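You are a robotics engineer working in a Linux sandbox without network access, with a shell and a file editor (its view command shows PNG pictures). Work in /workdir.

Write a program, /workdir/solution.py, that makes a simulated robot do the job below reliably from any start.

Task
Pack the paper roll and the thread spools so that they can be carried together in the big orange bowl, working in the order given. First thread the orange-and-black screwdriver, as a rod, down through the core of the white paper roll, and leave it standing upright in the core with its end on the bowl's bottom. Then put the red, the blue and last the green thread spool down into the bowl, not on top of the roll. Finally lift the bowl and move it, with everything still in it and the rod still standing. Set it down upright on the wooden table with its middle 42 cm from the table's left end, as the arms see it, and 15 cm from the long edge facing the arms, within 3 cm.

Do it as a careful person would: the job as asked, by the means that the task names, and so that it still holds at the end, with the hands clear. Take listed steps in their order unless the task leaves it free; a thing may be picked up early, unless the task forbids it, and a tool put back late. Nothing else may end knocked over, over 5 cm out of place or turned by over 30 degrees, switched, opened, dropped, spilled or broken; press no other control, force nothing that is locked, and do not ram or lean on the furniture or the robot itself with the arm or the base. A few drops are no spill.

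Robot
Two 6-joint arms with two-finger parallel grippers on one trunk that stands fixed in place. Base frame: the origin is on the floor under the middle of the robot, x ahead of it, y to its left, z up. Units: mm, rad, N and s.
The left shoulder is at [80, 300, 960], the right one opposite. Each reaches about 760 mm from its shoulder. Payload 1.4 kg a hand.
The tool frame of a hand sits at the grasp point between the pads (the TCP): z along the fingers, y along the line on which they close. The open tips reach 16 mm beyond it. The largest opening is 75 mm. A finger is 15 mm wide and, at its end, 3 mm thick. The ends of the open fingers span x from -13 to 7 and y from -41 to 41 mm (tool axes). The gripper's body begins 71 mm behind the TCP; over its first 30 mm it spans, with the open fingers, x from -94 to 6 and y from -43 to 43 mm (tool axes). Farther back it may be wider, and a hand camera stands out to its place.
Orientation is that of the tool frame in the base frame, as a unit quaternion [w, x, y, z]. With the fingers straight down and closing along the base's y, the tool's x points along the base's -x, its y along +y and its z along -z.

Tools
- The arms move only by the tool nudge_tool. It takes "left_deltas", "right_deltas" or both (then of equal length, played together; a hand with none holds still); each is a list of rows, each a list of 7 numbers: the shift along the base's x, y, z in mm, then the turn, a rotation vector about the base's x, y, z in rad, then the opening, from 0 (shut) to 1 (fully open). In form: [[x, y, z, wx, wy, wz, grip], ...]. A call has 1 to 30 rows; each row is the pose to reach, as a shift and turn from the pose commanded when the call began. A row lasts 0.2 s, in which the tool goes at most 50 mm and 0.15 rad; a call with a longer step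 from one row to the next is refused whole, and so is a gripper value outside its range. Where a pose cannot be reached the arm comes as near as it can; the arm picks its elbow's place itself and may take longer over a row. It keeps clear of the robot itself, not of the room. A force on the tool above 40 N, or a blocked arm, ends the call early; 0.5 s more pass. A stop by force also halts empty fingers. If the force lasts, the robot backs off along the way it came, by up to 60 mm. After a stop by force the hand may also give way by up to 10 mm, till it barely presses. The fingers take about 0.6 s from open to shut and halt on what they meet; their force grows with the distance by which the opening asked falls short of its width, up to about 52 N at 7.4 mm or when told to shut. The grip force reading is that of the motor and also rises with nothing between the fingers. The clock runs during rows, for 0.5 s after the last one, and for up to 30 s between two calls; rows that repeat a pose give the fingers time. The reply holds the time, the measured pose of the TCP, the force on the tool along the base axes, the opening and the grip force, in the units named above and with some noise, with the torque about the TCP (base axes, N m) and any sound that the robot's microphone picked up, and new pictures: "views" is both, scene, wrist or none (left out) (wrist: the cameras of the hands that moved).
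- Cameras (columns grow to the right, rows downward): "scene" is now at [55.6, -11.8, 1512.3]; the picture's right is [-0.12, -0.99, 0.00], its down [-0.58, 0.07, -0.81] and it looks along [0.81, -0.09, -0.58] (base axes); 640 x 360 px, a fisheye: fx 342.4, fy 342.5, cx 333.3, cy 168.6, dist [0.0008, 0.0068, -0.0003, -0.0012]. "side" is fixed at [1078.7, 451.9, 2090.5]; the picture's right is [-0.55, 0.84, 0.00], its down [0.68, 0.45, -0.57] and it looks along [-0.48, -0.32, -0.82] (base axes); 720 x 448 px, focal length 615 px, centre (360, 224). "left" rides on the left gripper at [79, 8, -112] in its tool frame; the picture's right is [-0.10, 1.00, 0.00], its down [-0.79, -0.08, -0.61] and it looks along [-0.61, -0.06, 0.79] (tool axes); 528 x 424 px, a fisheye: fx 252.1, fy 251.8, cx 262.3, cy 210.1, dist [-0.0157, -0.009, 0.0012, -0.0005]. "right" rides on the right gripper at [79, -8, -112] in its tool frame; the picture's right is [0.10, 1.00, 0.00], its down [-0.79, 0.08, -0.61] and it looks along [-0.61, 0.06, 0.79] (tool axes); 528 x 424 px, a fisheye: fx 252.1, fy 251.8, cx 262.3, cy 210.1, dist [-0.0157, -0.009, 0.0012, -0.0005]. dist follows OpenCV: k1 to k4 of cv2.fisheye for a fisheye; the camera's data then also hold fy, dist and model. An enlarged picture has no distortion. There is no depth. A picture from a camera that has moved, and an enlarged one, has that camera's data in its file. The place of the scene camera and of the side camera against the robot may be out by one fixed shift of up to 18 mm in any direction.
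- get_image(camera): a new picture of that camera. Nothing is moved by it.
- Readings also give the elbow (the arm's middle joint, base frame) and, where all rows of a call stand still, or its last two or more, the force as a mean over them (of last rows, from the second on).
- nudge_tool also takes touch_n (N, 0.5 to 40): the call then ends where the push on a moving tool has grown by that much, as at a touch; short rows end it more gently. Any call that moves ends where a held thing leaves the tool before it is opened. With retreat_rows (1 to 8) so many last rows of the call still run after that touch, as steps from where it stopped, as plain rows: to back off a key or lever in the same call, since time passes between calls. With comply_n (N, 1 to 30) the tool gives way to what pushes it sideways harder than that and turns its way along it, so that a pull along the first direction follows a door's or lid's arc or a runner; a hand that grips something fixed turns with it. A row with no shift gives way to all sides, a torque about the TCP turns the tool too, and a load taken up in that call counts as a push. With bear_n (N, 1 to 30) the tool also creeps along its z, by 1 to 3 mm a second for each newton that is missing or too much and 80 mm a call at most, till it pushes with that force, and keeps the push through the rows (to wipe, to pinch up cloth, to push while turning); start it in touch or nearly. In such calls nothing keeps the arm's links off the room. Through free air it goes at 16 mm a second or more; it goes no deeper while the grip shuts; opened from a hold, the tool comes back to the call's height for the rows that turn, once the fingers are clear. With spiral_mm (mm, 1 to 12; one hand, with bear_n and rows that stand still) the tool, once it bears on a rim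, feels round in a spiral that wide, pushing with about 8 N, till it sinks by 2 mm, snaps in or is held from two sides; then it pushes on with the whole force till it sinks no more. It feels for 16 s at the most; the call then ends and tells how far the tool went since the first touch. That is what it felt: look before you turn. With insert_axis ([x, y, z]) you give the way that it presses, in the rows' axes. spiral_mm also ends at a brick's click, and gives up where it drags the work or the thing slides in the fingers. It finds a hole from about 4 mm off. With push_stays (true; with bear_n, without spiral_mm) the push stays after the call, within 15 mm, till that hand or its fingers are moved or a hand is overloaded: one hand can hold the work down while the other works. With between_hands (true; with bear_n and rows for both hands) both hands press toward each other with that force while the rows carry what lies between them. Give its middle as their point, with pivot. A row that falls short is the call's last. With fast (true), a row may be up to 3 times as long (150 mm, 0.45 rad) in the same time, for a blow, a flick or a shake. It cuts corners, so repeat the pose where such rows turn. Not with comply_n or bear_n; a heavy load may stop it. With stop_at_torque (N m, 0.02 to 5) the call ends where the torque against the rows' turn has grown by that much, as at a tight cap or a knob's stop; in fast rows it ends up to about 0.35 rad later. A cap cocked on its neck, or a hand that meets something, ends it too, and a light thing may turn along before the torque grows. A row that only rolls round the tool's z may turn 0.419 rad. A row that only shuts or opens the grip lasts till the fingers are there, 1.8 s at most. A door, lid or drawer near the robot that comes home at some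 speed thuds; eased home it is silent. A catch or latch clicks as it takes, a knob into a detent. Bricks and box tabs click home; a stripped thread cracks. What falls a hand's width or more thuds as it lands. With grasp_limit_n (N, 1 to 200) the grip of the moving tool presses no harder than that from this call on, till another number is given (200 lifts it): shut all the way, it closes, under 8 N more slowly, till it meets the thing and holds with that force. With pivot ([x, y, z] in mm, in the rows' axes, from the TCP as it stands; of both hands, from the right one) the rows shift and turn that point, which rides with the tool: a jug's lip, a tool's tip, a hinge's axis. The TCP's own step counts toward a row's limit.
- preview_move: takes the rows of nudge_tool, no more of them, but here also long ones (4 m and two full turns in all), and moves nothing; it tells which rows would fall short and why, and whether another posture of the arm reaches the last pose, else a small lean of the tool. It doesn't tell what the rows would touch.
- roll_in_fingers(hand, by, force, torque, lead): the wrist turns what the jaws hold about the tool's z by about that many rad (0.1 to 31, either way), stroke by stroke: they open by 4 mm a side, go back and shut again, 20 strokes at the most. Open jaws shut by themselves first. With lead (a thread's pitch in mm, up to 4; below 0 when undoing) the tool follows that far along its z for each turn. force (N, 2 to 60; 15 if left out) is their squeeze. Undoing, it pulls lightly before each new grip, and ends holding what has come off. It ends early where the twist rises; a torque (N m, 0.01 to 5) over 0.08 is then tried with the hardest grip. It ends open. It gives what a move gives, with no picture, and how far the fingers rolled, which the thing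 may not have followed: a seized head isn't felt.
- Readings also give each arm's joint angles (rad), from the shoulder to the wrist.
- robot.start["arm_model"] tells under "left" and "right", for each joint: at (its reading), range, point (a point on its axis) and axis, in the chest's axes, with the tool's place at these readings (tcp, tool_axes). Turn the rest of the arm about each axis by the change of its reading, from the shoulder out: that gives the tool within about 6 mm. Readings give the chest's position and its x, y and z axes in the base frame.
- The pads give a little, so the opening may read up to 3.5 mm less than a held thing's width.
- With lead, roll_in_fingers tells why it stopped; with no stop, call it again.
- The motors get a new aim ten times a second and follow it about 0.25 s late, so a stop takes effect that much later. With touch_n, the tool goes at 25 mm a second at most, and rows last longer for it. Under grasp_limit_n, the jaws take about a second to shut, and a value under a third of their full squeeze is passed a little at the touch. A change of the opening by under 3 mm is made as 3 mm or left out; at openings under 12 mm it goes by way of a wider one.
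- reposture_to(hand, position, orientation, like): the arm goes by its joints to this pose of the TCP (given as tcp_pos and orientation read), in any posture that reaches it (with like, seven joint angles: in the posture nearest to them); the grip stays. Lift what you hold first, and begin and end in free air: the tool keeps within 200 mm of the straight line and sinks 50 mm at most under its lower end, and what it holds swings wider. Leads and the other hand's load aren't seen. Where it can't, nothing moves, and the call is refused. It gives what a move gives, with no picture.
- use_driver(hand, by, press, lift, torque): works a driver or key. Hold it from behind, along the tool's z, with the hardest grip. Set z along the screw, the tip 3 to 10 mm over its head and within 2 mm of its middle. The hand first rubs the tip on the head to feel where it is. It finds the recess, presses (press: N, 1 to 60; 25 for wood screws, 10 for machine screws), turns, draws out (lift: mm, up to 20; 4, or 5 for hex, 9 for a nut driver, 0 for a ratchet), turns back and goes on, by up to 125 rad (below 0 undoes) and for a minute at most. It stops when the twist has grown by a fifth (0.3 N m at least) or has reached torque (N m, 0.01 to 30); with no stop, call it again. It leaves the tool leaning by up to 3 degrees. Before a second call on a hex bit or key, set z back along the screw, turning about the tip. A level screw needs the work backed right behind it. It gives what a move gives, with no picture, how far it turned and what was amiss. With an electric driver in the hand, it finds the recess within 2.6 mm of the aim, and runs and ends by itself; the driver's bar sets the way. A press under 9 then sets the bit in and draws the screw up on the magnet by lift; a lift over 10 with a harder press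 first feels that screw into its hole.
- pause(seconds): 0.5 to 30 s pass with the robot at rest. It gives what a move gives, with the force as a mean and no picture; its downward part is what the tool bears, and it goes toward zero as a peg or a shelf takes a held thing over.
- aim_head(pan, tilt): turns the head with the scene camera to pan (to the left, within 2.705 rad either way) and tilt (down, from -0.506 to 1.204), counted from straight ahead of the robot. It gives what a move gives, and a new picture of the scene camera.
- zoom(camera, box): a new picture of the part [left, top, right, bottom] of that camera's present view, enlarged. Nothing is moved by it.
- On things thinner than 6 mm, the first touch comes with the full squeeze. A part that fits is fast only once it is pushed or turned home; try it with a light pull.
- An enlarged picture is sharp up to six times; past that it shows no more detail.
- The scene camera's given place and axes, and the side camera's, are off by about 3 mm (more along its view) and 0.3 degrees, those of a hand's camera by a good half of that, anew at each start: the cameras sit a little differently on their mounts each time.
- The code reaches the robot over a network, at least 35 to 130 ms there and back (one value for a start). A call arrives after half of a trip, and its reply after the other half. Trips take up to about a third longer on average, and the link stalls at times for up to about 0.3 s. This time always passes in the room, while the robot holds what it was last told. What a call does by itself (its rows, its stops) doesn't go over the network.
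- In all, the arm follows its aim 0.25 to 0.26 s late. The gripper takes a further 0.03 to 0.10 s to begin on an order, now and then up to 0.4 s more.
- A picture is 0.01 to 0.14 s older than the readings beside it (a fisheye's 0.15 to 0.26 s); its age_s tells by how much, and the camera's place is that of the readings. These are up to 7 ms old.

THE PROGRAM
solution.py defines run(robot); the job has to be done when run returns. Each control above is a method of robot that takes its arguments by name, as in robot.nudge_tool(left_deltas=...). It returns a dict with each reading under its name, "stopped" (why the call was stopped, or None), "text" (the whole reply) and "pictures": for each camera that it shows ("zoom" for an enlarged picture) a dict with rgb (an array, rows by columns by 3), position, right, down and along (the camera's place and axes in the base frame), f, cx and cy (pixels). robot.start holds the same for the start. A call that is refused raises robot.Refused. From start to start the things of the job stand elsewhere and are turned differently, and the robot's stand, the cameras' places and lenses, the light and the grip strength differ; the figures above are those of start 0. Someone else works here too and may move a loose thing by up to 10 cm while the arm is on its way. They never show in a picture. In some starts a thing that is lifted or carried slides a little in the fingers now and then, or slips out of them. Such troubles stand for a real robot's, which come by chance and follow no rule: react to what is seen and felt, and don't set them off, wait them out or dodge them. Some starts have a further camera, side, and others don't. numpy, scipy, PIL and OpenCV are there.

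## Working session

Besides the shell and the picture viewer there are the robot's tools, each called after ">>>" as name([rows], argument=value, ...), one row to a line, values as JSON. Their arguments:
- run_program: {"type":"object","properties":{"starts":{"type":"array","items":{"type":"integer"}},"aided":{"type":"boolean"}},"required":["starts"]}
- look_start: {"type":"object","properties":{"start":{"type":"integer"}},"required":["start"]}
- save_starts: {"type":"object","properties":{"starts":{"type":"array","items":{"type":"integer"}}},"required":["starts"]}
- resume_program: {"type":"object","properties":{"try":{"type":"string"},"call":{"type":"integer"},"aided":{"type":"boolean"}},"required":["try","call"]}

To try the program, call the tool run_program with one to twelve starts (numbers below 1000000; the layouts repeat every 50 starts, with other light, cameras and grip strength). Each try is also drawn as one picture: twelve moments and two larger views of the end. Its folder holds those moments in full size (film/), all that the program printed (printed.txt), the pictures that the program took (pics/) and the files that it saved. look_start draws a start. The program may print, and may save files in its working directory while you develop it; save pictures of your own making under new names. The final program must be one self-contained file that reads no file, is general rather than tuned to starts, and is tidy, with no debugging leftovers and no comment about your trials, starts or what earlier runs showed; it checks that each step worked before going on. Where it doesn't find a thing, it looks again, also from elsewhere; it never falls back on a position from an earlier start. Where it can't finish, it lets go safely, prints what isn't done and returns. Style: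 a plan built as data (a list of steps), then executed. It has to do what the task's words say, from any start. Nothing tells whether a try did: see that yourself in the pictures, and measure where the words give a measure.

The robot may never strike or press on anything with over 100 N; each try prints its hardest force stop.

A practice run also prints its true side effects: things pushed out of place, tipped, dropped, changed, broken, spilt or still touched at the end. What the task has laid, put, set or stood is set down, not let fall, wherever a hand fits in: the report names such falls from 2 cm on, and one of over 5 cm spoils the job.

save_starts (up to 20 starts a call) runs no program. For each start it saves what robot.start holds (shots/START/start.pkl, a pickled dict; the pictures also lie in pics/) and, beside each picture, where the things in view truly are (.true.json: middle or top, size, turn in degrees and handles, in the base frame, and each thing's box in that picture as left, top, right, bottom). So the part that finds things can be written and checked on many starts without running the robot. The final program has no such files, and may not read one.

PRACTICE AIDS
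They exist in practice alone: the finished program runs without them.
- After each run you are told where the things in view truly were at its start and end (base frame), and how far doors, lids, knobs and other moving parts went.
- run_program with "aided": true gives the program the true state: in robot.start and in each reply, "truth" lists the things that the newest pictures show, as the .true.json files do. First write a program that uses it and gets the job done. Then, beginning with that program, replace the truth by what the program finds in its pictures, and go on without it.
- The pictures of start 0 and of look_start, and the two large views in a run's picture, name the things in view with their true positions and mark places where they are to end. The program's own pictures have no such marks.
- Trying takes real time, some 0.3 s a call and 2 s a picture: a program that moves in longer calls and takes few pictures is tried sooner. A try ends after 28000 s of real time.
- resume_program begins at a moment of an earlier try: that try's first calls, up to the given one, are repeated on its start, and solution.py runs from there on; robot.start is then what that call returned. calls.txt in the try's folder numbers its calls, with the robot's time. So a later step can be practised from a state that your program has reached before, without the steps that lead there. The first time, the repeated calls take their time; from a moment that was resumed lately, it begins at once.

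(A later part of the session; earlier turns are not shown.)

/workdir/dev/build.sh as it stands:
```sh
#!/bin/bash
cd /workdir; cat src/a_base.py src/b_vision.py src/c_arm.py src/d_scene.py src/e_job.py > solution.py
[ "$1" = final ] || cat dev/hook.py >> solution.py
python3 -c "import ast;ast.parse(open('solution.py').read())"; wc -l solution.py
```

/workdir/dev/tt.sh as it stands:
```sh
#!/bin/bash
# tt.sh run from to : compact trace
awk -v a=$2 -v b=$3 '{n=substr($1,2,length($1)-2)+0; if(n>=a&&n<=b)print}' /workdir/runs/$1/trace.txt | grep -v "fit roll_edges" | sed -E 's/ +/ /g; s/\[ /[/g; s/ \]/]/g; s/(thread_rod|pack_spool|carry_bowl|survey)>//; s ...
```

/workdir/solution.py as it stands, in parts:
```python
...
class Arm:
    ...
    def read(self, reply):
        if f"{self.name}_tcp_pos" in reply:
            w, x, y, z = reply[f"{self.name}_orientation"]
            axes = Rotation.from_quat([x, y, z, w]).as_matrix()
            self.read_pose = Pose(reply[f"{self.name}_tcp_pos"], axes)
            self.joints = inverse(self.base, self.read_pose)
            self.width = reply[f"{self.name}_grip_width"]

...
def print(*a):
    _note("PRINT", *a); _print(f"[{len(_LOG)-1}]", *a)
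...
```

```bash
cd /workdir && cat src/b_vision.py
```

```text
# ---------------------------------------------------------------- pictures

def ratio(first, second):
    return np.log((first + 12) / (second + 12))


def light(channel):
    return np.log(channel + 40)


def whiteness(green, blue):
    return (green + blue) / max(np.percentile(green + blue, 90), 1)


# For each kind of edge the channels, of which one at least is higher inside it than outside.
EDGE_KINDS = {
    "orange": lambda r, g, b: [ratio(r, g), ratio(g, b) * ramp(np.mean(r > 245), 0, 0.2)],
    "grey": lambda r, g, b: [ratio(b, r)],
    "dark": lambda r, g, b: [-light(g)],
    "pale": lambda r, g, b: [light(b)],
    "either": lambda r, g, b: [light(g), -light(g)],
    "white": lambda r, g, b: [whiteness(g, b)],
    "black": lambda r, g, b: [-whiteness(g, b)],
}


def black_corners(rgb):
    """A mask of what lies outside a round lens's picture."""
    patches = ndimage.label(rgb.max(-1) < 6)[0]
    at_corners = patches[[0, 0, -1, -1], [0, -1, 0, -1]]
    return cv2.dilate(np.isin(patches, at_corners[at_corners > 0]).astype(np.uint8), np.ones((9, 9)))


class View:
    """A picture with its camera."""

    def __init__(self, picture):
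        self.camera = Pose(picture["position"],
                           np.array([picture[k] for k in ("right", "down", "along")], float).T)
        self.focal = np.array([picture["f"], picture.get("fy", picture["f"])])
        self.centre = np.array([picture["cx"], picture["cy"]])
        self.fisheye = picture["dist"] if picture.get("model") == "fisheye" else None
        self.size = np.array(picture["rgb"].shape[1::-1])
        self.rgb = cv2.GaussianBlur(picture["rgb"].astype(np.float32), (0, 0), 0.7)
        self.hidden = black_corners(self.rgb)
        self.maps = {}

    def map(self, name):
        """The picture's channels in which an edge of that kind may show."""
        if name not in self.maps:
            channels = EDGE_KINDS[name](*np.moveaxis(self.rgb, -1, 0))
            self.maps[name] = np.stack(channels, -1).astype(np.float32)
        return self.maps[name]

    def taken_from(self, camera):
        other = copy.copy(self)
        other.camera = camera
        return other

    def hiding(self, clouds):
        """The same picture, less what lies behind these convex clouds of points."""
        other = copy.copy(self)
        other.hidden = self.hidden.copy()
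        for cloud in clouds:
            pixels = self.project(cloud[self.camera.local(cloud)[:, 2] > 30])
            if len(pixels) > 2:
                hull = cv2.convexHull(np.clip(pixels, -5000, 5000).astype(np.int32))
                cv2.fillConvexPoly(other.hidden, hull, 1)
        return other

    @property
    def eye(self):
        return self.camera.position

    def project(self, points):
        local = self.camera.local(points)
        if self.fisheye is None:
            return self.centre + self.focal * local[..., :2] / np.maximum(local[..., 2:], 1e-3)
        angle = np.arctan2(norm(local[..., :2]), local[..., 2])
        bent = angle * np.polyval([*self.fisheye[::-1], 1], np.minimum(angle, 1.6) ** 2)
        return self.centre + self.focal * times(bent, unit(local[..., :2]))

    def shows(self, pixels, border=3):
        inside = ((pixels > border) & (pixels < self.size - border)).all(-1)
        return inside & (self.sample(self.hidden, pixels) == 0)

    def resolves(self, pixels):
        """Which pixels show, and not in the midst of glare."""
        darkest = cv2.erode(self.rgb[..., 1], np.ones((5, 5)))
        return self.shows(pixels) & (self.sample(darkest, pixels) < 242)

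    def pixels_per_mm(self, point):
        return self.focal[0] / norm(point - self.eye)

    @staticmethod
    def sample(image, pixels):
        rows = (pixels.reshape(-1, pixels.shape[-2], 2) - 0.5).astype(np.float32)
        values = cv2.remap(image, rows, None, cv2.INTER_LINEAR, borderMode=cv2.BORDER_REPLICATE)
        return values.reshape(pixels.shape[:-1] + image.shape[2:])

    def tints(self, points):
        """log(red / green), log(blue / green) and log(green) at points of the room."""
        red, green, blue = np.moveaxis(np.log(self.sample(self.rgb, self.project(points)) + 8), -1, 0)
        return np.stack([red - green, blue - green, green], -1)


def plane_grid(x_range, y_range, height, step):
    x, y = np.meshgrid(np.arange(*x_range, step), np.arange(*y_range, step), indexing="ij")
    return np.stack([x, y, np.full_like(x, height)], -1)


# An edge is (kind, points, outward normals).
# The functions below give them in the thing's own frame, for an eye in that frame.

def outline(profile, eye, count):
    """Evenly spaced points on the silhouette of a convex body of revolution."""
    points = solid(profile)
    local = (points - eye) @ axes_along(points.mean(0) - eye)
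    image = local[:, :2] / local[:, 2:]
    hull = cv2.convexHull(image.astype(np.float32), returnPoints=False)[:, 0]
    hull = np.r_[hull, hull[0]]
    run = np.r_[0, np.cumsum(norm(np.diff(image[hull], axis=0)))]
    wanted = (np.arange(count) + 0.5) * run[-1] / count
    side = np.searchsorted(run, wanted) - 1
    start, stop = points[hull[side]], points[hull[side + 1]]
    rim = start + times((wanted - run[side]) / (run[side + 1] - run[side]), stop - start)
    normals = unit(np.cross(stop - start, rim - eye))
    return rim, times(np.sign(((rim - points.mean(0)) * normals).sum(1)), normals)


def flanks(profile, eye, count):
    """The two long sides of a body of revolution."""
    heights = np.linspace(profile[0][0] + 2, profile[-1][0] - 2, count)
    radii = np.interp(heights, *np.transpose(profile))
    side = unit(np.cross(UP, eye))
    points = np.concatenate([times(heights, UP) + times(sign * radii, side) for sign in (1, -1)])
    return points, np.repeat([side, -side], count, axis=0)


def front_arc(height, radius, outward, eye, count, width=1.0):
    """The part of a ring round the axis that faces the eye."""
    radial = heading(bearing(eye) + np.linspace(-width, width, count))
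    points = height * UP + radius * radial
    normals = unit(np.cross(np.cross(UP, radial), points - eye))
    return points, times(np.sign(outward * normals[:, 2]), normals)


def roll_edges(eye):
    return [("white", *outline([(ROLL_TOP, ROLL_RADIUS)], eye, 60)),
            ("black", *outline([(ROLL_TOP, CORE_RADIUS)], eye, 24))]


def bowl_edges(eye):
    return [("orange", *outline(BOWL_OUTSIDE, eye, 130))]


def spool_edges(eye):
    body = [(5 - SPOOL_BODY_HALF, SPOOL_BODY_RADIUS), (SPOOL_BODY_HALF - 5, SPOOL_BODY_RADIUS)]
    edges = [("dark", *flanks(body, eye, 8))]
    for end in (1, -1):
        radius = SPOOL_RADIUS if end * eye[2] > SPOOL_BODY_HALF else SPOOL_BODY_RADIUS
        edges.append(("dark", *front_arc(end * SPOOL_BODY_HALF, radius, end, eye, 8, 0.8)))
    cap = [(np.copysign(h, eye[2]), SPOOL_RADIUS) for h in (SPOOL_BODY_HALF, SPOOL_HALF)]
    return edges + [("pale", *outline(cap, eye, 16))]


def handle_edges(eye):
    points, normals = outline(np.r_[ROD_GRIP[1:], ROD_BUTT], eye, 40)
    butt = points[:, 2] > ROD_GRIP[-1, 0] + 1
    return [("grey", *flanks(ROD_GRIP, eye, 14)),
            ("orange", *flanks(ROD_KNOB[1:], eye, 5)),
            ("orange", points[butt], normals[butt]),
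            ("grey", *front_arc(*ROD_GRIP[0], -1, eye, 8)),
            ("grey", *front_arc(*ROD_GRIP[-1], 1, eye, 8))]


def rod_edges(eye):
    """Those of the handle, and those of the shaft that the handle doesn't hide."""
    edges = handle_edges(eye)
    for kind, points, normals in (("dark", *outline(ROD_BIT, eye, 14)),
                                  ("either", *flanks(ROD_SHAFT, eye, 12))):
        sight_lines = points + times(np.linspace(20, 180, 17)[:, None], unit(eye - points))
        open_to = SHAPES["screwdriver"].distance(sight_lines).min(0) > 0
        edges.append((kind, points[open_to], normals[open_to]))
    return edges


def caps_edges(eye):
    """A spool's flanges, of which only the nearer shows from along its axis."""
    ends = (1, -1) if abs(unit(eye)[2]) < 0.6 else (np.sign(eye[2]),)
    return [("pale", *outline([(end * h, SPOOL_RADIUS) for h in (SPOOL_BODY_HALF, SPOOL_HALF)], eye, 24))
            for end in ends]


def placed_edges(edges, pose, view):
    return [(name, pose.carry(points), normals @ pose.axes.T)
            for name, points, normals in edges(pose.local(view.eye)) if len(points)]


def edge_pixels(view, points, normals):
    pixels = view.project(points)
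    return pixels, unit(view.project(points + 0.3 * normals) - pixels)


def best_shift(view, edges, reach, steps=14, cap=0.3):
    """The shift of the edges in the picture (pixels) that suits it best, and its score."""
    line = np.linspace(-reach, reach, 2 * steps + 1)
    shifts = combinations(line, line).T[:, None]
    gap = max(1.4 * reach / steps, 1.5)
    contrasts = []
    for name, points, normals in edges:
        pixels, outward = edge_pixels(view, points, normals)
        inside, outside = (view.sample(view.map(name), pixels + shifts + side * gap * outward)
                           for side in (-1, 1))
        contrasts.append(np.clip((inside - outside).max(-1), -cap, cap) * view.shows(pixels + shifts))
    scores = np.concatenate(contrasts, 1).mean(1) / cap
    return shifts[scores.argmax(), 0], scores.max()


def snap(view, edges, reach):
    """For each edge point the picture's own edge near it, as (point, pixel, normal, found)."""
    blur = max(1.0, reach / 8)
    offsets = np.arange(-reach - 3 * blur, reach + 3 * blur, 0.5)
    weights = np.exp(-0.5 * (offsets / reach) ** 2) * (abs(offsets) <= reach)
    matches = []
    for name, points, normals in edges:
        pixels, outward = edge_pixels(view, points, normals)
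        across = view.sample(view.map(name), pixels[:, None] + times(offsets, outward[:, None]))
        drop = (-2 * blur * ndimage.gaussian_filter1d(across, 2 * blur, axis=1, order=1)).max(-1)
        peak = np.clip((drop * weights).argmax(1), 1, len(offsets) - 2)
        before, top, after = (drop[np.arange(len(peak)), peak + k] for k in (-1, 0, 1))
        fine = np.clip(0.5 * (before - after) / np.minimum(before - 2 * top + after, -1e-9), -1, 1)
        found = pixels + times(offsets[peak] + 0.5 * fine, outward)
        matches.append((points, found, outward, (top > 0.02) & view.shows(found)))
    return [np.concatenate(column) for column in zip(*matches)]


def solve(residual, x, mean, information, scale, noise):
    """Robust least squares with a Gaussian prior; gives the estimate and its information."""
    for _ in range(3):
        r = residual(x)
        jacobian = np.stack([residual(x + step) - r for step in 1e-4 * np.eye(len(x))], 1) / 1e-4
        weighted = jacobian.T / (1 + (r / scale) ** 2) / noise ** 2
        total = weighted @ jacobian + information
        x = x - np.linalg.solve(total, weighted @ r + information @ (x - mean))
    return x, total


def fit_edges(model, edges, mean, covariance, reach, noise=1.5):
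    """Fit a model, which turns numbers into a view and a thing's pose, to the picture's edges.

    reach (mm) is how far off the edges may be at first. Gives the numbers, their covariance
    and the share of the edge points in sight that the picture bears out.
    """
    information = np.linalg.inv(covariance)

    def pixels(x, points):
        view, pose = model(x)
        return view.project(pose.carry(points))

    view, pose = model(mean)
    placed = placed_edges(edges, pose, view)
    points = np.concatenate([edge[1] for edge in placed])
    scale = view.pixels_per_mm(points.mean(0))
    own, wanted = pose.local(points), view.project(points) + best_shift(view, placed, reach * scale)[0]
    x, total = solve(lambda x: (pixels(x, own) - wanted).ravel(),
                     mean, mean, information, 1e3, 4 * scale)

    def residual(x):
        return ((pixels(x, own) - found) * outward).sum(1)

    fine = max(2.5, 1.2 * scale)
    for band in (max(reach * scale / 3, 2 * fine), max(reach * scale / 6, 1.5 * fine), fine, fine):
        view, pose = model(x)
        points, found, outward, good = snap(view, placed_edges(edges, pose, view), band)
        own, found, outward = pose.local(points[good]), found[good], outward[good]
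        x, total = solve(residual, x, mean, information, band / 4, noise * max(scale, 1))
    shown = max(view.resolves(view.project(points)).sum(), 0.4 * len(points), good.sum())
    return x, np.linalg.inv(total), (abs(residual(x)) < 0.55 * fine).sum() / shown


def spread(shift, turned=0.0):
    """The covariance of a pose that may be off by so much along and about the axes."""
    return np.diag((np.r_[np.broadcast_to(shift, 3), np.broadcast_to(turned, 3)] + 1e-4) ** 2)


def fit_thing(view, pose, edges, covariance, reach):
    """The thing's pose as the picture shows it, and how well the picture bears it out."""
    x, _, support = fit_edges(lambda x: (view, pose.nudged(x)), edges, np.zeros(6), covariance, reach)
    return pose.nudged(x), support


def fit_in_views(views, pose, edges, covariance, reach):
    """As fit_thing, from several pictures and with a support for each."""
    x, supports = np.zeros(6), []
    for view in views:
        *fit, support = fit_edges(lambda x: (view, pose.nudged(x)), edges, x, covariance, reach)
        supports.append(support)
        if support > 0.35:
            x, covariance = fit
    return pose.nudged(x), np.array(supports)


def likeness(view, pose, edges, reach):
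    """A quick score for the thing being within reach (mm) of this pose."""
    return best_shift(view, placed_edges(edges, pose, view), reach * view.pixels_per_mm(pose.position),
                      steps=int(np.clip(reach, 5, 10)), cap=0.4)[1]


# ---------------------------------------------------------------- finding things

@dataclass
class Table:
    corner: np.ndarray      # of the top, where the front edge meets the left end
    inward: np.ndarray      # from the front edge
    rightward: np.ndarray   # from the left end

    @property
    def height(self):
        return self.corner[2]

    def inset(self, points):
        """How far points lie inside the front edge and the left end."""
        return np.minimum((points - self.corner) @ self.inward,
                          (points - self.corner) @ self.rightward)

    def spot(self, inset, y):
        """The point of the top that lies so far from the front edge at that y."""
        level = times(y, Y) + self.height * UP
        return level + times(inset - (level - self.corner) @ self.inward, X)

    def grid(self, above, step, insets):
        return plane_grid(self.corner[0] + insets, (-800.0, self.corner[1]), self.height + above, step)

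    def tint(self, view):
        points = self.grid(0, 12, (0, 280))
        tints = view.tints(points)[view.shows(view.project(points))]
        return np.median(tints, 0) if len(tints) else np.zeros(3)


def peaks(score, count, apart):
    """Indices of the highest local maxima."""
    where = np.argwhere(score == ndimage.maximum_filter(score, apart))
    return [tuple(i) for i in where[np.argsort(-score[tuple(where.T)])[:count]]]


def bowl_candidates(view, height):
    """Where the picture is orange and suggests the bowl's outline, the likeliest first."""
    grid = plane_grid((250.0, 900.0), (-600.0, 600.0), height + 65, 5)
    orange = view.tints(grid)[..., 0]
    orange = ramp(orange - np.median(orange), 0.15, 0.35) * view.shows(view.project(grid))
    orange = ndimage.gaussian_filter(orange, 14)
    feet = grid[::8, ::8][orange[::8, ::8] > 0.4 * orange.max()] - 65 * UP
    return sorted(map(Pose, feet), key=lambda foot: -likeness(view, foot, filled_bowl_edges(), 30))[:3]


def filled_bowl_edges(roll_offset=np.zeros(3)):
    def edges(eye):
        return bowl_edges(eye) + [(name, points + roll_offset, normals)
                                  for name, points, normals in roll_edges(eye - roll_offset)]
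    return edges


def strongest_border(view, starts, along, outward, depths):
    """The straight edge of the wood beyond starts: a point on it, its normal and its strength.

    depths are how far below the top the borders lie that show at this edge.
    """
    distances = np.arange(0.0, 900.0, 2.0)
    slopes = np.linspace(-0.1, 0.1, 41)
    shifts = np.rint(np.multiply.outer(slopes, (starts - starts.mean(0)) @ along) / 2).astype(int)
    columns = np.clip(shifts[..., None] + np.arange(len(distances)), 0, len(distances) - 1)
    scores = 1.0
    for depth in depths:
        points = starts[:, None] + times(distances, outward) - depth * UP
        change = ndimage.gaussian_filter1d(view.tints(points), 1.2, axis=1, order=1)
        drop = np.clip(-change[..., 0], 0, None) + 0.3 * abs(change[..., 2])
        drop = np.minimum(drop, 0.05) * view.shows(view.project(points))
        scores = scores * drop[np.arange(len(starts))[:, None], columns].mean(1) ** (1 / len(depths))
    best = scores.max(0)
    first = np.argmax(best > 0.75 * best.max())
    nearest = first + best[first:first + 8].argmax()
    slope = slopes[scores[:, nearest].argmax()]
    return starts.mean(0) + distances[nearest] * outward, unit(outward - slope * along), best[nearest]


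def find_table(view, foot):
    """The table's corner, from its front edge before the bowl and its left end beside it."""
    starts = foot + times(np.arange(-400.0, 300.0, 10.0), Y) - 60 * X
    front, forward, front_score = strongest_border(view, starts, Y, -X, (0, TABLE_THICK))
    starts = front + times(np.arange(15.0, 260.0, 5.0), X) + (foot[1] + 200 - front[1]) * Y
    left, _, left_score = strongest_border(view, starts, X, Y, (0,))
    leftward = np.cross(forward, UP)
    corner = front + ((left - front) @ leftward) * leftward
    return Table(corner, -forward, -leftward), min(front_score, left_score)


def in_sight(view, bowl, points):
    """Which points are in the picture and not hidden by the bowl."""
    return view.hiding([bowl.carry(solid(BOWL_OUTSIDE + (0, 3)))]).shows(view.project(points))


def lying_rod(place, direction, height):
    """The screwdriver on the table, with its handle at place and its butt toward direction."""
    return Pose(flat(place) + (height + ROD_REST) * UP,
                axes_along(heading(direction) + ROD_DROOP * UP, UP))


def grip_like(tint):
    """How well a tint, less that of the table, suits the screwdriver's black grip."""
    return ramp(-tint[..., 2], 0.2, 0.6) * ramp(tint[..., 1] - tint[..., 0], 0.05, 0.25)


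def rod_candidates(view, table, bowl):
    """Where a dark grip, an orange knob and a thin shaft line up."""
    step = 3.0
    grid = table.grid(ROD_REST, step, (-75, 430))
    tint = view.tints(grid) - table.tint(view)
    light = tint[..., 2] - ndimage.median_filter(tint[..., 2], 9)
    maps = {
        "grip": grip_like(tint),
        "knob": ramp(tint[..., 0], 0.04, 0.2),
        "thin": ramp(abs(light), 0.03, 0.25),
    }
    # Stripes along the screwdriver: map, from, to, nearest to and farthest from its axis, weight.
    stripes = [("grip", -23, 30, 0, 9, 1.0), ("grip", -28, 35, 27, 33, -0.7),
               ("knob", -49, -31, 0, 8, 0.7), ("knob", -52, -28, 24, 30, -0.7),
               ("knob", 37, 48, 0, 8, 0.2),
               ("thin", -153, -65, 0, 4, 0.8), ("thin", -153, -65, 14, 20, -0.8)]
    seen = in_sight(view, bowl, grid)
    offsets = plane_grid((-165.0, 166.0), (-165.0, 166.0), 0.0, step)
    directions = all_round(72)
    scores = np.zeros((len(directions), *grid.shape[:2]), np.float32)
    for score, direction in zip(scores, directions):
        along, across = offsets @ heading(direction), abs(offsets @ heading(direction + np.pi / 2))
        for name, image in maps.items():
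            masks = [(weight, (along >= a) & (along <= b) & (across >= c) & (across <= d))
                     for part, a, b, c, d, weight in stripes if part == name]
            kernel = sum(weight * mask / mask.sum() for weight, mask in masks)
            score += cv2.filter2D(image * seen, -1, kernel, borderType=cv2.BORDER_CONSTANT)
    best = scores.max(0)
    return [lying_rod(grid[i], directions[scores[:, i[0], i[1]].argmax()], table.height)
            for i in peaks(best, 3, 15) if best[i] > 1.4]


def tint_along(view, thing, heights, radius):
    """The tint of the side that a body of revolution turns to the camera."""
    eye = thing.local(view.eye)
    points = np.concatenate([front_arc(h, radius, 1, eye, 5, 0.6)[0] for h in heights])
    return np.median(view.tints(thing.carry(points)), 0)


def find_rod(view, table, bowl):
    """The screwdriver lying on the table, or None."""
    for guess in rod_candidates(view, table, bowl):
        rod, support = fit_thing(view, guess, rod_edges, spread((20, 20, 1), (0, 0, 0.15)), 12)
        grip, knob = (tint_along(view, rod, heights, 13) - table.tint(view)
                      for heights in ((-15, 0, 15), (-44, -38, -33)))
        if support > 0.3 and grip[2] < -0.4 and knob[0] > 0.1 and table.inset(rod.position) > -30:
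            return rod
    return None


def find_fallen_rod(views, table, bowl):
    """The screwdriver however it rests in or on the bowl, from views from several sides, or None."""
    grid = bowl.position + [plane_grid((-160, 161), (-160, 161), h, 8.0) for h in range(24, 200, 8)]
    grip = np.mean([grip_like(view.tints(grid) - table.tint(view)) * view.shows(view.project(grid))
                    for view in views], 0)
    grip = ndimage.gaussian_filter(grip, 1.2) - 0.7 * ndimage.gaussian_filter(grip, 4)
    around, slope = combinations(all_round(18), np.linspace(-1.2, 1.2, 9))
    axes = axes_along(times(np.cos(slope), heading(around)) + times(np.sin(slope), UP))
    guesses = [Pose(grid[index] - 4 * each[:, 2], each) for index in peaks(grip, 2, 5) for each in axes]
    guesses.sort(key=lambda rod: -sum(likeness(view, rod, rod_edges, 6) for view in views))
    fits = []
    for rod in guesses[:6]:
        for reach in (10, 5):
            rod, supports = fit_in_views(views, rod, rod_edges, spread(reach, reach / 60), reach)
        fits.append((rod, supports.mean()))
    rod, support = max(fits, key=lambda fit: fit[1])
    return rod if support > 0.35 else None


def thread_colour(view, spool, table):
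    """The name of the thread's colour, or None where it is no thread."""
    tint = tint_along(view, spool, (-6, 0, 4), SPOOL_BODY_RADIUS) - table.tint(view)
    name = min(THREADS, key=lambda colour: norm(tint[:2] - THREADS[colour]))
    return name if norm(tint[:2] - THREADS[name]) < 0.5 and tint[2] < -0.25 else None


def spool_candidates(view, table, bowl, colour):
    """Small dark patches of about that colour."""
    grid = table.grid(SPOOL_RADIUS + 3, 3.0, (-10, 430))
    tint = view.tints(grid) - table.tint(view)
    distances = {name: norm(tint[..., :2] - mean) for name, mean in THREADS.items()}
    like = ramp(-tint[..., 2], 0.2, 0.7) * ramp(-distances[colour], -0.55, -0.25)
    like *= distances[colour] <= np.min(list(distances.values()), 0)
    score = ndimage.gaussian_filter(like, 2) - 1.5 * ndimage.gaussian_filter(like, 8)
    score[~in_sight(view, bowl, grid)] = 0
    return [grid[i] for i in peaks(score, 5, 11) if score[i] > 0.1]


def fit_spool(view, near, height):
    """The spool near a point, standing or lying, and how well the picture bears it out."""
    ray = unit(near - view.eye)

    def guess(above, axis):
        return Pose(near + ray * (height + above - near[2]) / ray[2], axes_along(axis))

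    lying = max((guess(SPOOL_RADIUS, heading(a)) for a in all_round(24)[:12]),
                key=lambda spool: likeness(view, spool, spool_edges, 14))
    fits = [fit_thing(view, guess(SPOOL_HALF, UP), spool_edges, spread((20, 20, 1)), 14),
            fit_thing(view, lying, spool_edges, spread((20, 20, 1), (0, 0, 0.3)), 14)]
    return max(fits, key=lambda fit: fit[1])


def on_bare_wood(view, table, spool):
    """Whether the table's top shows round the spool, as it doesn't round a part of a larger thing."""
    ring = flat(spool.position) + table.height * UP + 42 * heading(all_round(24))
    wooden = norm((view.tints(ring) - table.tint(view))[:, :2]) < 0.17
    return table.inset(spool.position) > -5 and np.mean(wooden & view.shows(view.project(ring))) > 0.35


def find_spool(view, table, bowl, colour, least):
    """The spool of that colour on the table, or None."""
    fits = [fit_spool(view, near, table.height) for near in spool_candidates(view, table, bowl, colour)]
    for spool, support in sorted(fits, key=lambda fit: -fit[1]):
        if support > least and on_bare_wood(view, table, spool):
            if thread_colour(view, spool, table) == colour:
                return spool
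    return None


def find_standing_rod(view, roll):
    """The screwdriver as it leans in the roll's core with its tip on the bowl's bottom, or None."""
    def standing(direction, lean):
        axis = unit(UP + lean * heading(direction))
        at_mouth = roll.at(ROLL_TOP) + min(90 * lean, CORE_RADIUS - 3) * heading(direction)
        return Pose(at_mouth + (-ROD_TIP - CORE_DEPTH / axis[2]) * axis, axes_along(axis))

    guesses = [standing(0, 0)] + [standing(*how) for how in itertools.product(all_round(10), (0.14, 0.27))]
    guesses.sort(key=lambda rod: -likeness(view, rod, handle_edges, 6))
    rod, support = max((fit_thing(view, guess, handle_edges, spread((6, 6, 1.5), (0.08, 0.08, 0)), 6)
                        for guess in guesses[:3]), key=lambda fit: fit[1])
    at_mouth = roll.local(rod.at(ROD_TIP + CORE_DEPTH))
    return rod if support > 0.35 and norm(at_mouth[:2]) < CORE_RADIUS + 6 else None


def spools_in_gap(view, bowl):
    """The spools that show between the roll and the bowl's wall, standing or lying."""
    view = view.hiding([bowl.carry(solid([(ROLL_TOP, ROLL_RADIUS + 2)]))])
    around = all_round(36)
    spools = []
    for height, axes in ((GAP_STANDING, np.eye(3)), (GAP_LYING, axes_along(heading(around + np.pi / 2)))):
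        guesses = bowl @ Pose(GAP_RADIUS * heading(around) + height * UP, axes)
        scores = np.array([likeness(view, guesses[i], caps_edges, 7) for i in range(len(around))])
        for index in np.argsort(-scores)[:np.sum(scores > 0.4)]:
            if likeness(view, guesses[index], caps_edges, 7) > 0.35:
                spool, support = fit_thing(view, guesses[index], caps_edges, spread(5, 0.15), 7)
                if support > 0.6 and all(norm(spool.position - s.position) > 22 for s in spools):
                    spools.append(spool)
                    view = view.hiding([spool.carry(SPOOL.skin)])
    return spools
```

```bash
cd /workdir && dev/build.sh final && awk 'length>110{print FILENAME": "FNR": "length}' solution.py; python3 - <<'E'
import ast,re,collections
src=open('solution.py').read(); t=ast.parse(src)
words=collections.Counter(re.findall(r'[A-Za-z_]\w*',src))
defs=set()
for n in ast.walk(t):
    if isinstance(n,(ast.FunctionDef,ast.ClassDef)): defs.add(n.name)
    if isinstance(n,ast.Name) and isinstance(n.ctx,ast.Store): defs.add(n.id)
    if isinstance(n,ast.Attribute) and isinstance(n.ctx,ast.Store): defs.add(n.attr)
    if isinstance(n,ast.alias): defs.add((n.asname or n.name).split('.')[0])
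print("named once:",[d for d in sorted(defs) if words[d]<2])
for f in ast.walk(t):
    if isinstance(f,ast.FunctionDef):
        st={n.id for n in ast.walk(f) if isinstance(n,ast.Name) and isinstance(n.ctx,ast.Store)}|{a.arg for a in f.args.args}
        ld={n.id for n in ast.walk(f) if isinstance(n,ast.Name) and isinstance(n.ctx,ast.Load)}
        u=st-ld-{'_','self'}
        if u: print("unused in",f.name,u)
top=[n.name for n in t.body if isinstance(n,(ast.FunctionDef,ast.ClassDef))]
print("twice defined:",[k for k,v in collections.Counter(top).items() if v>1])
E
grep -n -i -E "open\(|pickle|truth|debug|trial|start [0-9]|print\(|import |sleep" solution.py; grep -n -B2 -A1 "^# -----" solution.py | head -60
```

```text
2042 solution.py
named once: ['__add__', '__getitem__', '__matmul__']
unused in rod_candidates {'score'}
twice defined: []
7:import copy
8:import itertools
9:from dataclasses import dataclass, replace
10:from functools import partial
12:import cv2
13:import numpy as np
14:from scipy import linalg, ndimage
15:from scipy.sparse.csgraph import dijkstra
16:from scipy.spatial.transform import Rotation
1910:        print(f"The {colour} spool doesn't show well, but it was let go in the bowl and is not on the table.")
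2030:        print(f"{says}: {trouble}")
2040:            print("Not done:", "; ".join(left["says"] for left in PLAN[index:]))
2042:    print("Done.")
16-from scipy.spatial.transform import Rotation
17-
18:# ---------------------------------------------------------------- the job
19-
--
34-
35-
36:# ---------------------------------------------------------------- geometry
37-
--
173-
174-
175:# ---------------------------------------------------------------- the things
176-
--
218-
219-
220:# ---------------------------------------------------------------- pictures
221-
--
527-
528-
529:# ---------------------------------------------------------------- finding things
530-
--
781-    return spools
782-
783:# ---------------------------------------------------------------- the arms
784-
--
976-
977-
978:# ---------------------------------------------------------------- where the arms can go
979-
--
1112-
1113-
1114:# ---------------------------------------------------------------- how to take and put things
1115-
--
1411-
1412-
1413:# ---------------------------------------------------------------- moving and looking
1414-
--
1543-
1544-
1545:# ---------------------------------------------------------------- the steps
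1546-
```

```bash
cd /workdir && echo "" >> src/b_vision.py && dev/build.sh && sed -n 779,786p solution.py
```

```text
2105 solution.py
                    spools.append(spool)
                    view = view.hiding([spool.carry(SPOOL.skin)])
    return spools


# ---------------------------------------------------------------- the arms

# The six joints used here are: azimuth, shoulder, elbow, pitch, yaw and roll.
```

>>> run_program(starts=[126,127,128,129,130,131,132,133,134,136,137,138])

```text
start 126: the program ran to its end; ended at 417 s after 212 calls; force stops 0; side effects: none; picture: runs/035_start126/film.png
truly, at the start (base frame, mm): cross screwdriver middle [476.0, -367.0, 915.0], turned 142.0 degrees; mixbowl top [550.0, -151.0, 907.0], turned 90.0 degrees; red thread spool middle [615.0, 63.0, 922.0], turned 94.0 degrees; plastic bowl middle [550.0, -151.0, 951.0], turned 90.0 degrees; blue thread spool middle [446.0, 78.0, 922.0], turned -77.0 degrees; green thread spool middle [471.0, 238.0, 922.0], turned -148.0 degrees; table edge top [535.0, -500.0, 900.0], turned 90.0 degrees; whole milk bottle middle [740.0, -581.0, 994.0], turned -90.0 degrees
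truly, at the end (base frame, mm): cross screwdriver middle [558.0, 45.0, 1007.0], turned -155.0 degrees; mixbowl top [546.0, 32.0, 907.0], turned 90.0 degrees; red thread spool middle [493.0, 75.0, 953.0], turned 89.0 degrees; plastic bowl middle [546.0, 32.0, 951.0], turned 90.0 degrees; blue thread spool middle [482.0, 17.0, 951.0], turned -57.0 degrees; green thread spool middle [513.0, -25.0, 951.0], turned -139.0 degrees; table edge top [535.0, -500.0, 900.0], turned 90.0 degrees
truly, parts that move: frother button slides from 0 (shut) to 3 (open) mm: -0 at the start, -0 to -0 on the way, -0 at the end
[37] stand the screwdriver in the roll's core: it is no longer where it was
[212] Done.

start 127: the program ran to its end; ended at 408 s after 208 calls; force stops 0; side effects: none; picture: runs/035_start127/film.png
truly, at the start (base frame, mm): cross screwdriver middle [474.0, -329.0, 915.0], turned -108.0 degrees; mixbowl top [566.0, -50.0, 907.0], turned 90.0 degrees; red thread spool middle [555.0, 194.0, 922.0], turned -23.0 degrees; plastic bowl middle [566.0, -50.0, 951.0], turned 90.0 degrees; blue thread spool middle [671.0, 179.0, 922.0], turned 0.0 degrees; green thread spool middle [434.0, 148.0, 922.0], turned -126.0 degrees; table edge top [485.0, -450.0, 900.0], turned 90.0 degrees; toilet roll middle [566.0, -50.0, 956.0], turned 90.0 degrees
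truly, at the end (base frame, mm): cross screwdriver middle [517.0, 83.0, 1007.0], turned -161.0 degrees; red thread spool middle [453.0, 119.0, 951.0], turned -28.0 degrees; plastic bowl middle [505.0, 78.0, 951.0], turned 91.0 degrees; blue thread spool middle [439.0, 71.0, 954.0], turned -5.0 degrees; green thread spool middle [487.0, 142.0, 953.0], turned -93.0 degrees; table edge top [485.0, -450.0, 900.0], turned 90.0 degrees
truly, parts that move: spinner lid turns from 0 (shut) to 100 (open) degrees: -0 at the start, -0 to -0 on the way, -0 at the end; spinner basket turns from 0 (shut) to 360 (open) degrees: 0 at the start, 0 to 0 on the way, 0 at the end; spinner crank turns from 0 (shut) to 360 (open) degrees: -0 at the start, -0 to -0 on the way, -0 at the end
[93] put the red spool into the bowl: it is no longer where it was
[208] Done.

start 128: the program ran to its end; ended at 479 s after 231 calls; force stops 0; side effects: none; picture: runs/035_start128/film.png
truly, at the start (base frame, mm): cross screwdriver middle [542.0, -242.0, 915.0], turned -159.0 degrees; red thread spool middle [571.0, 349.0, 922.0], turned -44.0 degrees; plastic bowl middle [579.0, 0.0, 951.0], turned 90.0 degrees; blue thread spool middle [676.0, 192.0, 922.0], turned -59.0 degrees; green thread spool middle [497.0, 351.0, 922.0], turned 46.0 degrees; table edge top [535.0, -400.0, 900.0], turned 90.0 degrees; toilet roll middle [579.0, 0.0, 956.0], turned 90.0 degrees
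truly, at the end (base frame, mm): cross screwdriver middle [562.0, 142.0, 1006.0], turned -175.0 degrees; mixbowl top [549.0, 129.0, 907.0], turned 89.0 degrees; red thread spool middle [495.0, 169.0, 953.0], turned -44.0 degrees; plastic bowl middle [549.0, 129.0, 951.0], turned 89.0 degrees; blue thread spool middle [482.0, 121.0, 953.0], turned -40.0 degrees; green thread spool middle [520.0, 189.0, 951.0], turned 34.0 degrees; table edge top [535.0, -400.0, 900.0], turned 90.0 degrees
truly, parts that move: frother button slides from 0 (shut) to 3 (open) mm: -0 at the start, -0 to -0 on the way, -0 at the end; spinner lid turns from 0 (shut) to 100 (open) degrees: -0 at the start, -0 to -0 on the way, -0 at the end; spinner crank turns from 0 (shut) to 360 (open) degrees: -0 at the start, -0 to -0 on the way, -0 at the end; spinner basket turns from 0 (shut) to 360 (open) degrees: 0 at the start, 0 to 0 on the way, 0 at the end
[37] stand the screwdriver in the roll's core: it is no longer where it was
[43] stand the screwdriver in the roll's core: it is no longer where it was
[57] stand the screwdriver in the roll's core: stopped in row 7 (right hand): the held thing left the tool; the commanded pose is now the measured one
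[231] Done.

start 129: the program ran to its end; ended at 353 s after 180 calls; force stops 0; side effects: none; picture: runs/035_start129/film.png
truly, at the start (base frame, mm): cross screwdriver middle [434.0, -312.0, 915.0], turned 48.0 degrees; mixbowl top [565.0, -100.0, 907.0], turned 90.0 degrees; red thread spool middle [620.0, 117.0, 922.0], turned -146.0 degrees; plastic bowl middle [565.0, -100.0, 951.0], turned 90.0 degrees; blue thread spool middle [513.0, 181.0, 922.0], turned -46.0 degrees; green thread spool middle [445.0, 165.0, 922.0], turned 57.0 degrees; table edge top [485.0, -500.0, 900.0], turned 90.0 degrees; whole milk bottle middle [755.0, -530.0, 994.0], turned -90.0 degrees
truly, at the end (base frame, mm): cross screwdriver middle [517.0, 34.0, 1008.0], turned -179.0 degrees; mixbowl top [504.0, 37.0, 907.0], turned 87.0 degrees; red thread spool middle [445.0, 68.0, 953.0], turned -134.0 degrees; plastic bowl middle [504.0, 37.0, 951.0], turned 87.0 degrees; blue thread spool middle [475.0, 96.0, 951.0], turned -15.0 degrees; green thread spool middle [440.0, 18.0, 953.0], turned 29.0 degrees; table edge top [485.0, -500.0, 900.0], turned 90.0 degrees
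truly, parts that move: spinner lid turns from 0 (shut) to 100 (open) degrees: -0 at the start, -0 to -0 on the way, -0 at the end; spinner basket turns from 0 (shut) to 360 (open) degrees: 0 at the start, 0 to 0 on the way, 0 at the end; spinner crank turns from 0 (shut) to 360 (open) degrees: -0 at the start, -0 to -0 on the way, -0 at the end
[180] Done.

start 130: the program ran to its end; ended at 412 s after 214 calls; force stops 0; side effects: none; picture: runs/035_start130/film.png
truly, at the start (base frame, mm): cross screwdriver middle [558.0, -315.0, 915.0], turned -151.0 degrees; mixbowl top [550.0, -89.0, 907.0], turned 90.0 degrees; red thread spool middle [649.0, 360.0, 922.0], turned 23.0 degrees; plastic bowl middle [550.0, -89.0, 951.0], turned 90.0 degrees; blue thread spool middle [446.0, 248.0, 922.0], turned -24.0 degrees; green thread spool middle [519.0, 188.0, 922.0], turned -110.0 degrees; table edge top [535.0, -450.0, 900.0], turned 90.0 degrees; toilet roll middle [550.0, -89.0, 956.0], turned 90.0 degrees
truly, at the end (base frame, mm): cross screwdriver middle [565.0, 83.0, 1007.0], turned -154.0 degrees; mixbowl top [552.0, 82.0, 907.0], turned 90.0 degrees; red thread spool middle [501.0, 125.0, 951.0], turned -23.0 degrees; plastic bowl middle [552.0, 82.0, 951.0], turned 90.0 degrees; blue thread spool middle [541.0, 148.0, 954.0], turned -5.0 degrees; green thread spool middle [486.0, 85.0, 954.0], turned -54.0 degrees; table edge top [535.0, -450.0, 900.0], turned 90.0 degrees
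truly, parts that move: frother button slides from 0 (shut) to 3 (open) mm: -0 at the start, -0 to -0 on the way, -0 at the end
[42] stand the screwdriver in the roll's core: the right arm can't reach there
[214] Done.

start 131: the program ran to its end; ended at 423 s after 215 calls; force stops 0; side effects: none; picture: runs/035_start131/film.png
truly, at the start (base frame, mm): cross screwdriver middle [587.0, -358.0, 915.0], turned 163.0 degrees; mixbowl top [581.0, -100.0, 907.0], turned 90.0 degrees; red thread spool middle [611.0, 161.0, 922.0], turned -80.0 degrees; plastic bowl middle [581.0, -100.0, 951.0], turned 90.0 degrees; blue thread spool middle [677.0, 82.0, 922.0], turned 125.0 degrees; green thread spool middle [504.0, 308.0, 922.0], turned 34.0 degrees; table edge top [535.0, -500.0, 900.0], turned 90.0 degrees; toilet roll middle [581.0, -100.0, 956.0], turned 90.0 degrees
truly, at the end (base frame, mm): cross screwdriver middle [562.0, 41.0, 1007.0], turned -158.0 degrees; mixbowl top [551.0, 30.0, 907.0], turned 92.0 degrees; red thread spool middle [497.0, 71.0, 953.0], turned -83.0 degrees; plastic bowl middle [551.0, 30.0, 951.0], turned 92.0 degrees; blue thread spool middle [484.0, 33.0, 954.0], turned 128.0 degrees; green thread spool middle [501.0, -14.0, 952.0], turned 121.0 degrees; table edge top [535.0, -500.0, 900.0], turned 90.0 degrees
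truly, parts that move: frother button slides from 0 (shut) to 3 (open) mm: -0 at the start, -0 to -0 on the way, -0 at the end; spinner lid turns from 0 (shut) to 100 (open) degrees: -0 at the start, -0 to -0 on the way, -0 at the end; spinner crank turns from 0 (shut) to 360 (open) degrees: -0 at the start, -0 to -0 on the way, -0 at the end; spinner basket turns from 0 (shut) to 360 (open) degrees: 0 at the start, 0 to 0 on the way, 0 at the end
[215] Done.

start 132: the program ran to its end; ended at 399 s after 202 calls; force stops 0; side effects: none; picture: runs/035_start132/film.png
truly, at the start (base frame, mm): cross screwdriver middle [587.0, -131.0, 915.0], turned 16.0 degrees; mixbowl top [550.0, 37.0, 907.0], turned 90.0 degrees; red thread spool middle [668.0, 427.0, 922.0], turned 135.0 degrees; plastic bowl middle [550.0, 37.0, 951.0], turned 90.0 degrees; blue thread spool middle [606.0, 267.0, 922.0], turned 131.0 degrees; green thread spool middle [505.0, 199.0, 922.0], turned -5.0 degrees; toilet roll middle [550.0, 37.0, 956.0], turned 90.0 degrees; lettuce leaf middle [750.0, 277.0, 915.0], turned 94.0 degrees
truly, at the end (base frame, mm): cross screwdriver middle [559.0, 134.0, 1007.0], turned -144.0 degrees; mixbowl top [547.0, 128.0, 907.0], turned 87.0 degrees; red thread spool middle [486.0, 154.0, 953.0], turned 113.0 degrees; plastic bowl middle [547.0, 128.0, 951.0], turned 87.0 degrees; blue thread spool middle [519.0, 187.0, 951.0], turned 78.0 degrees; green thread spool middle [483.0, 111.0, 953.0], turned 62.0 degrees; table edge top [535.0, -400.0, 900.0], turned 90.0 degrees
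[202] Done.

start 133: the program ran to its end; ended at 404 s after 212 calls; force stops 0; side effects: none; picture: runs/035_start133/film.png
truly, at the start (base frame, mm): cross screwdriver middle [494.0, -391.0, 915.0], turned -82.0 degrees; mixbowl top [500.0, -91.0, 907.0], turned 90.0 degrees; red thread spool middle [569.0, 287.0, 922.0], turned -54.0 degrees; plastic bowl middle [500.0, -91.0, 951.0], turned 90.0 degrees; blue thread spool middle [423.0, 160.0, 922.0], turned -147.0 degrees; green thread spool middle [418.0, 85.0, 922.0], turned 175.0 degrees; table edge top [485.0, -450.0, 900.0], turned 90.0 degrees; water jug middle [718.0, 320.0, 980.0], turned -95.0 degrees; lettuce leaf middle [700.0, 149.0, 915.0], turned 94.0 degrees; whole milk bottle middle [690.0, -521.0, 994.0], turned -90.0 degrees; toilet roll middle [500.0, -91.0, 956.0], turned 90.0 degrees
truly, at the end (base frame, mm): cross screwdriver middle [516.0, 70.0, 1007.0], turned 124.0 degrees; mixbowl top [505.0, 83.0, 907.0], turned 88.0 degrees; red thread spool middle [455.0, 126.0, 951.0], turned -97.0 degrees; plastic bowl middle [505.0, 83.0, 951.0], turned 88.0 degrees; blue thread spool middle [489.0, 147.0, 953.0], turned -125.0 degrees; green thread spool middle [438.0, 87.0, 954.0], turned -83.0 degrees; table edge top [485.0, -450.0, 900.0], turned 90.0 degrees; lid middle [690.0, -521.0, 1083.0], turned -90.0 degrees
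[70] put the red spool into the bowl: it is no longer where it was
[173] carry the bowl to its place: stopped in row 7 (right hand): the held thing left the tool; the commanded pose is now the measured one
[212] Done.

start 134: the program ran to its end; ended at 461 s after 238 calls; force stops 0; side effects: none; picture: runs/035_start134/film.png
truly, at the start (base frame, mm): cross screwdriver middle [559.0, -251.0, 915.0], turned -134.0 degrees; mixbowl top [594.0, 0.0, 907.0], turned 90.0 degrees; red thread spool middle [580.0, 390.0, 922.0], turned 28.0 degrees; plastic bowl middle [594.0, 0.0, 951.0], turned 90.0 degrees; blue thread spool middle [592.0, 141.0, 922.0], turned -18.0 degrees; green thread spool middle [554.0, 312.0, 922.0], turned -42.0 degrees; table edge top [535.0, -400.0, 900.0], turned 90.0 degrees; toilet roll middle [594.0, 0.0, 956.0], turned 90.0 degrees
truly, at the end (base frame, mm): cross screwdriver middle [553.0, 134.0, 1008.0], turned -86.0 degrees; mixbowl top [552.0, 122.0, 907.0], turned 87.0 degrees; red thread spool middle [489.0, 143.0, 953.0], turned 60.0 degrees; plastic bowl middle [552.0, 122.0, 951.0], turned 87.0 degrees; blue thread spool middle [524.0, 182.0, 951.0], turned -7.0 degrees; green thread spool middle [487.0, 109.0, 951.0], turned 84.0 degrees; table edge top [535.0, -400.0, 900.0], turned 90.0 degrees
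truly, parts that move: frother button slides from 0 (shut) to 3 (open) mm: -0 at the start, -0 to -0 on the way, -0 at the end
[69] stand the screwdriver in the roll's core: stopped in row 7 (right hand): the held thing left the tool; the commanded pose is now the measured one
[238] Done.

start 136: the program ran to its end; ended at 439 s after 208 calls; force stops 0; side effects: none; picture: runs/035_start136/film.png
truly, at the start (base frame, mm): cross screwdriver middle [557.0, -477.0, 915.0], turned -9.0 degrees; mixbowl top [550.0, -146.0, 907.0], turned 90.0 degrees; red thread spool middle [553.0, 207.0, 922.0], turned 81.0 degrees; plastic bowl middle [550.0, -146.0, 951.0], turned 90.0 degrees; blue thread spool middle [460.0, 45.0, 922.0], turned 146.0 degrees; green thread spool middle [443.0, 252.0, 922.0], turned -14.0 degrees; table edge top [535.0, -500.0, 900.0], turned 90.0 degrees; whole milk bottle middle [740.0, -576.0, 994.0], turned -90.0 degrees
truly, at the end (base frame, mm): cross screwdriver middle [557.0, 39.0, 1007.0], turned -162.0 degrees; mixbowl top [545.0, 30.0, 907.0], turned 92.0 degrees; red thread spool middle [491.0, 70.0, 952.0], turned 118.0 degrees; plastic bowl middle [545.0, 30.0, 951.0], turned 92.0 degrees; blue thread spool middle [481.0, 13.0, 951.0], turned -177.0 degrees; green thread spool middle [513.0, -29.0, 953.0], turned -19.0 degrees; table edge top [535.0, -500.0, 900.0], turned 90.0 degrees
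[116] put the blue spool into the bowl: it is no longer where it was
[208] Done.

start 137: the program ran to its end; ended at 450 s after 229 calls; force stops 0; side effects: none; picture: runs/035_start137/film.png
truly, at the start (base frame, mm): cross screwdriver middle [541.0, -313.0, 915.0], turned -105.0 degrees; mixbowl top [550.0, -47.0, 907.0], turned 90.0 degrees; red thread spool middle [559.0, 271.0, 922.0], turned 150.0 degrees; plastic bowl middle [550.0, -47.0, 951.0], turned 90.0 degrees; blue thread spool middle [512.0, 99.0, 922.0], turned -70.0 degrees; green thread spool middle [488.0, 276.0, 922.0], turned -179.0 degrees; table edge top [535.0, -500.0, 900.0], turned 90.0 degrees; toilet roll middle [550.0, -47.0, 956.0], turned 90.0 degrees
truly, at the end (base frame, mm): cross screwdriver middle [559.0, 25.0, 1007.0], turned 129.0 degrees; mixbowl top [548.0, 36.0, 907.0], turned 90.0 degrees; red thread spool middle [493.0, 74.0, 952.0], turned 163.0 degrees; plastic bowl middle [548.0, 36.0, 951.0], turned 90.0 degrees; blue thread spool middle [530.0, 100.0, 953.0], turned -59.0 degrees; green thread spool middle [481.0, 32.0, 954.0], turned -97.0 degrees; table edge top [535.0, -500.0, 900.0], turned 90.0 degrees
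[58] stand the screwdriver in the roll's core: it is no longer where it was
[229] Done.

start 138: the program ran to its end; ended at 407 s after 199 calls; force stops 0; side effects: none; picture: runs/035_start138/film.png
truly, at the start (base frame, mm): cross screwdriver middle [518.0, -443.0, 915.0], turned -60.0 degrees; mixbowl top [550.0, -118.0, 907.0], turned 90.0 degrees; red thread spool middle [620.0, 280.0, 922.0], turned -68.0 degrees; plastic bowl middle [550.0, -118.0, 951.0], turned 90.0 degrees; blue thread spool middle [618.0, 206.0, 922.0], turned -7.0 degrees; green thread spool middle [444.0, 39.0, 922.0], turned -44.0 degrees; table edge top [535.0, -450.0, 900.0], turned 90.0 degrees; whole milk bottle middle [740.0, -548.0, 994.0], turned -90.0 degrees
truly, at the end (base frame, mm): cross screwdriver middle [561.0, 84.0, 1007.0], turned -155.0 degrees; mixbowl top [548.0, 77.0, 907.0], turned 88.0 degrees; red thread spool middle [490.0, 110.0, 954.0], turned -52.0 degrees; plastic bowl middle [548.0, 77.0, 951.0], turned 88.0 degrees; blue thread spool middle [520.0, 137.0, 951.0], turned -35.0 degrees; green thread spool middle [486.0, 52.0, 953.0], turned -22.0 degrees; table edge top [535.0, -450.0, 900.0], turned 90.0 degrees
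[199] Done.
```

```bash
cd /workdir && dev/tt.sh 035_start130 34 62 175 2>/dev/null || sed -n 1,5p dev/tt.sh
```

```text
[34] find_rod>look_around>outlooks zoom scene 
[35] find_rod>look_around>outlooks zoom scene 
[35] fit rod_edges 0.57 moved [-12. 3. -0.1] at [593.3 -287. 928.3]
[36] take>travel r:21 p[592.1 -287.9 968.8] F[-5.3 -1.1 -1.4] w56.0 
[37] take zoom right 
[37] fit rod_edges 0.42 moved [8.8 1.7 4.8] at [597.2 -286.7 928.5]
[38] take>descend r:6 p[601.8 -290.6 940.1] F[-6.1 0.2 -1.1] w56.0 miss [1.1 -0.9 -0.5] 
[39] take zoom right 
[39] fit rod_edges 0.49 moved [2.4 -2.3 0.] at [598.8 -288.2 928.5]
[40] take>descend r:4 p[599.3 -291.2 923.1] F[-6.7 1. -1.3] w56.0 miss [-3.3 0.8 -4.1] 
[41] take>descend r:3 p[600.7 -291.6 917.5] F[-11.7 0.7 -4.8] w56.0 miss [-1.7 0.4 0.8] 
[42] take>descend r:3 p[604.7 -293.3 903.2] F[10.7 -0.7 1.3] w56.0 miss [2.4 -1.3 -8.3] 
[42] PRINT stand the screwdriver in the roll's core: the right arm can't reach there
[43] recover r:6 p[606. -293. 943.7] F[0.9 0.5 -2.] w56.0 miss [0.7 0. 1.9] 
[44] recover>travel r:22 p[248.4 -535. 1068.9] F[1.8 -1.9 2.5] w56.0 
[45] find_rod>look_around>park>travel r:2 p[244.9 -534.2 1060.2] F[1.6 -1.9 2.8] w56.0 
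[46] find_rod>look_around>find_bowl>bowl_near zoom scene 
[46] fit edges 0.82 moved [-0. 0. 0.] at [544.4 -86.4 912.9]
[46] fit edges 0.82 moved [-0. -0. -0.] at [544.4 -86.4 912.9]
[47] find_rod>look_around>outlooks zoom scene 
[48] find_rod>look_around>outlooks zoom scene 
[48] fit rod_edges 0.56 moved [-11.8 3. -0.1] at [593.6 -287. 928.3]
[49] take>travel r:21 p[596.9 -287.5 968.5] F[-12.4 0.8 -3.8] w56.0 
[50] take zoom right 
[50] fit rod_edges 0.43 moved [2.2 0.7 0.1] at [595. -286.6 928.3]
[51] take>descend r:6 p[599.5 -291.7 940.6] F[-6.5 0.6 -0.8] w56.0 miss [-0.3 -2. 1.] 
[52] take zoom right 
[52] fit rod_edges 0.44 moved [3.2 -1.8 0.2] at [597.4 -287.9 928.3]
[53] take>descend r:4 p[603.7 -290.8 926.3] F[-0.2 0.2 0.6] w56.0 miss [1.3 0.6 0.9] 
[54] take>descend r:3 p[602. -291.9 916.9] F[1.9 0.2 1.1] w56.0 miss [-0.2 -0.5 1.4] 
[55] take>descend r:3 p[601.8 -290.6 910.2] F[-11.9 1. -2.7] w56.0 miss [-0.3 0.8 0.7] 
[56] take>fingers r:2 p[602.2 -290.3 910.5] F[7.2 -1.2 3.8] w32.8 
[57] take r:4 p[600.2 -290.7 933.4] F[-0.2 0.9 -2.1] w32.8 miss [-2.5 -0.4 -12.2] 
[58] lay_down>travel r:14 p[474.3 -373.8 953.5] F[6.2 -1.9 1.] w32.8 
[59] lay_down>descend r:3 p[472.6 -372.4 941.5] F[4.9 -1.5 0.1] w32.8 miss [-0. 0.7 0.7] 
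[60] lay_down>descend r:4 p[472.2 -372.2 925.1] F[4.4 -1.6 -0.8] w32.6 miss [-0.1 0.9 -0.7] 
[61] lay_down>descend r:2 p[472.6 -374.1 923.4] F[0.7 -0.3 1.2] w32.6 miss [0.3 -1.1 4.7] 
[62] lay_down>descend r:3 p[471.8 -372.3 914.1] F[-0.5 -0.1 -0.1] w32.6 miss [-0.3 0.7 -0.7] 
```

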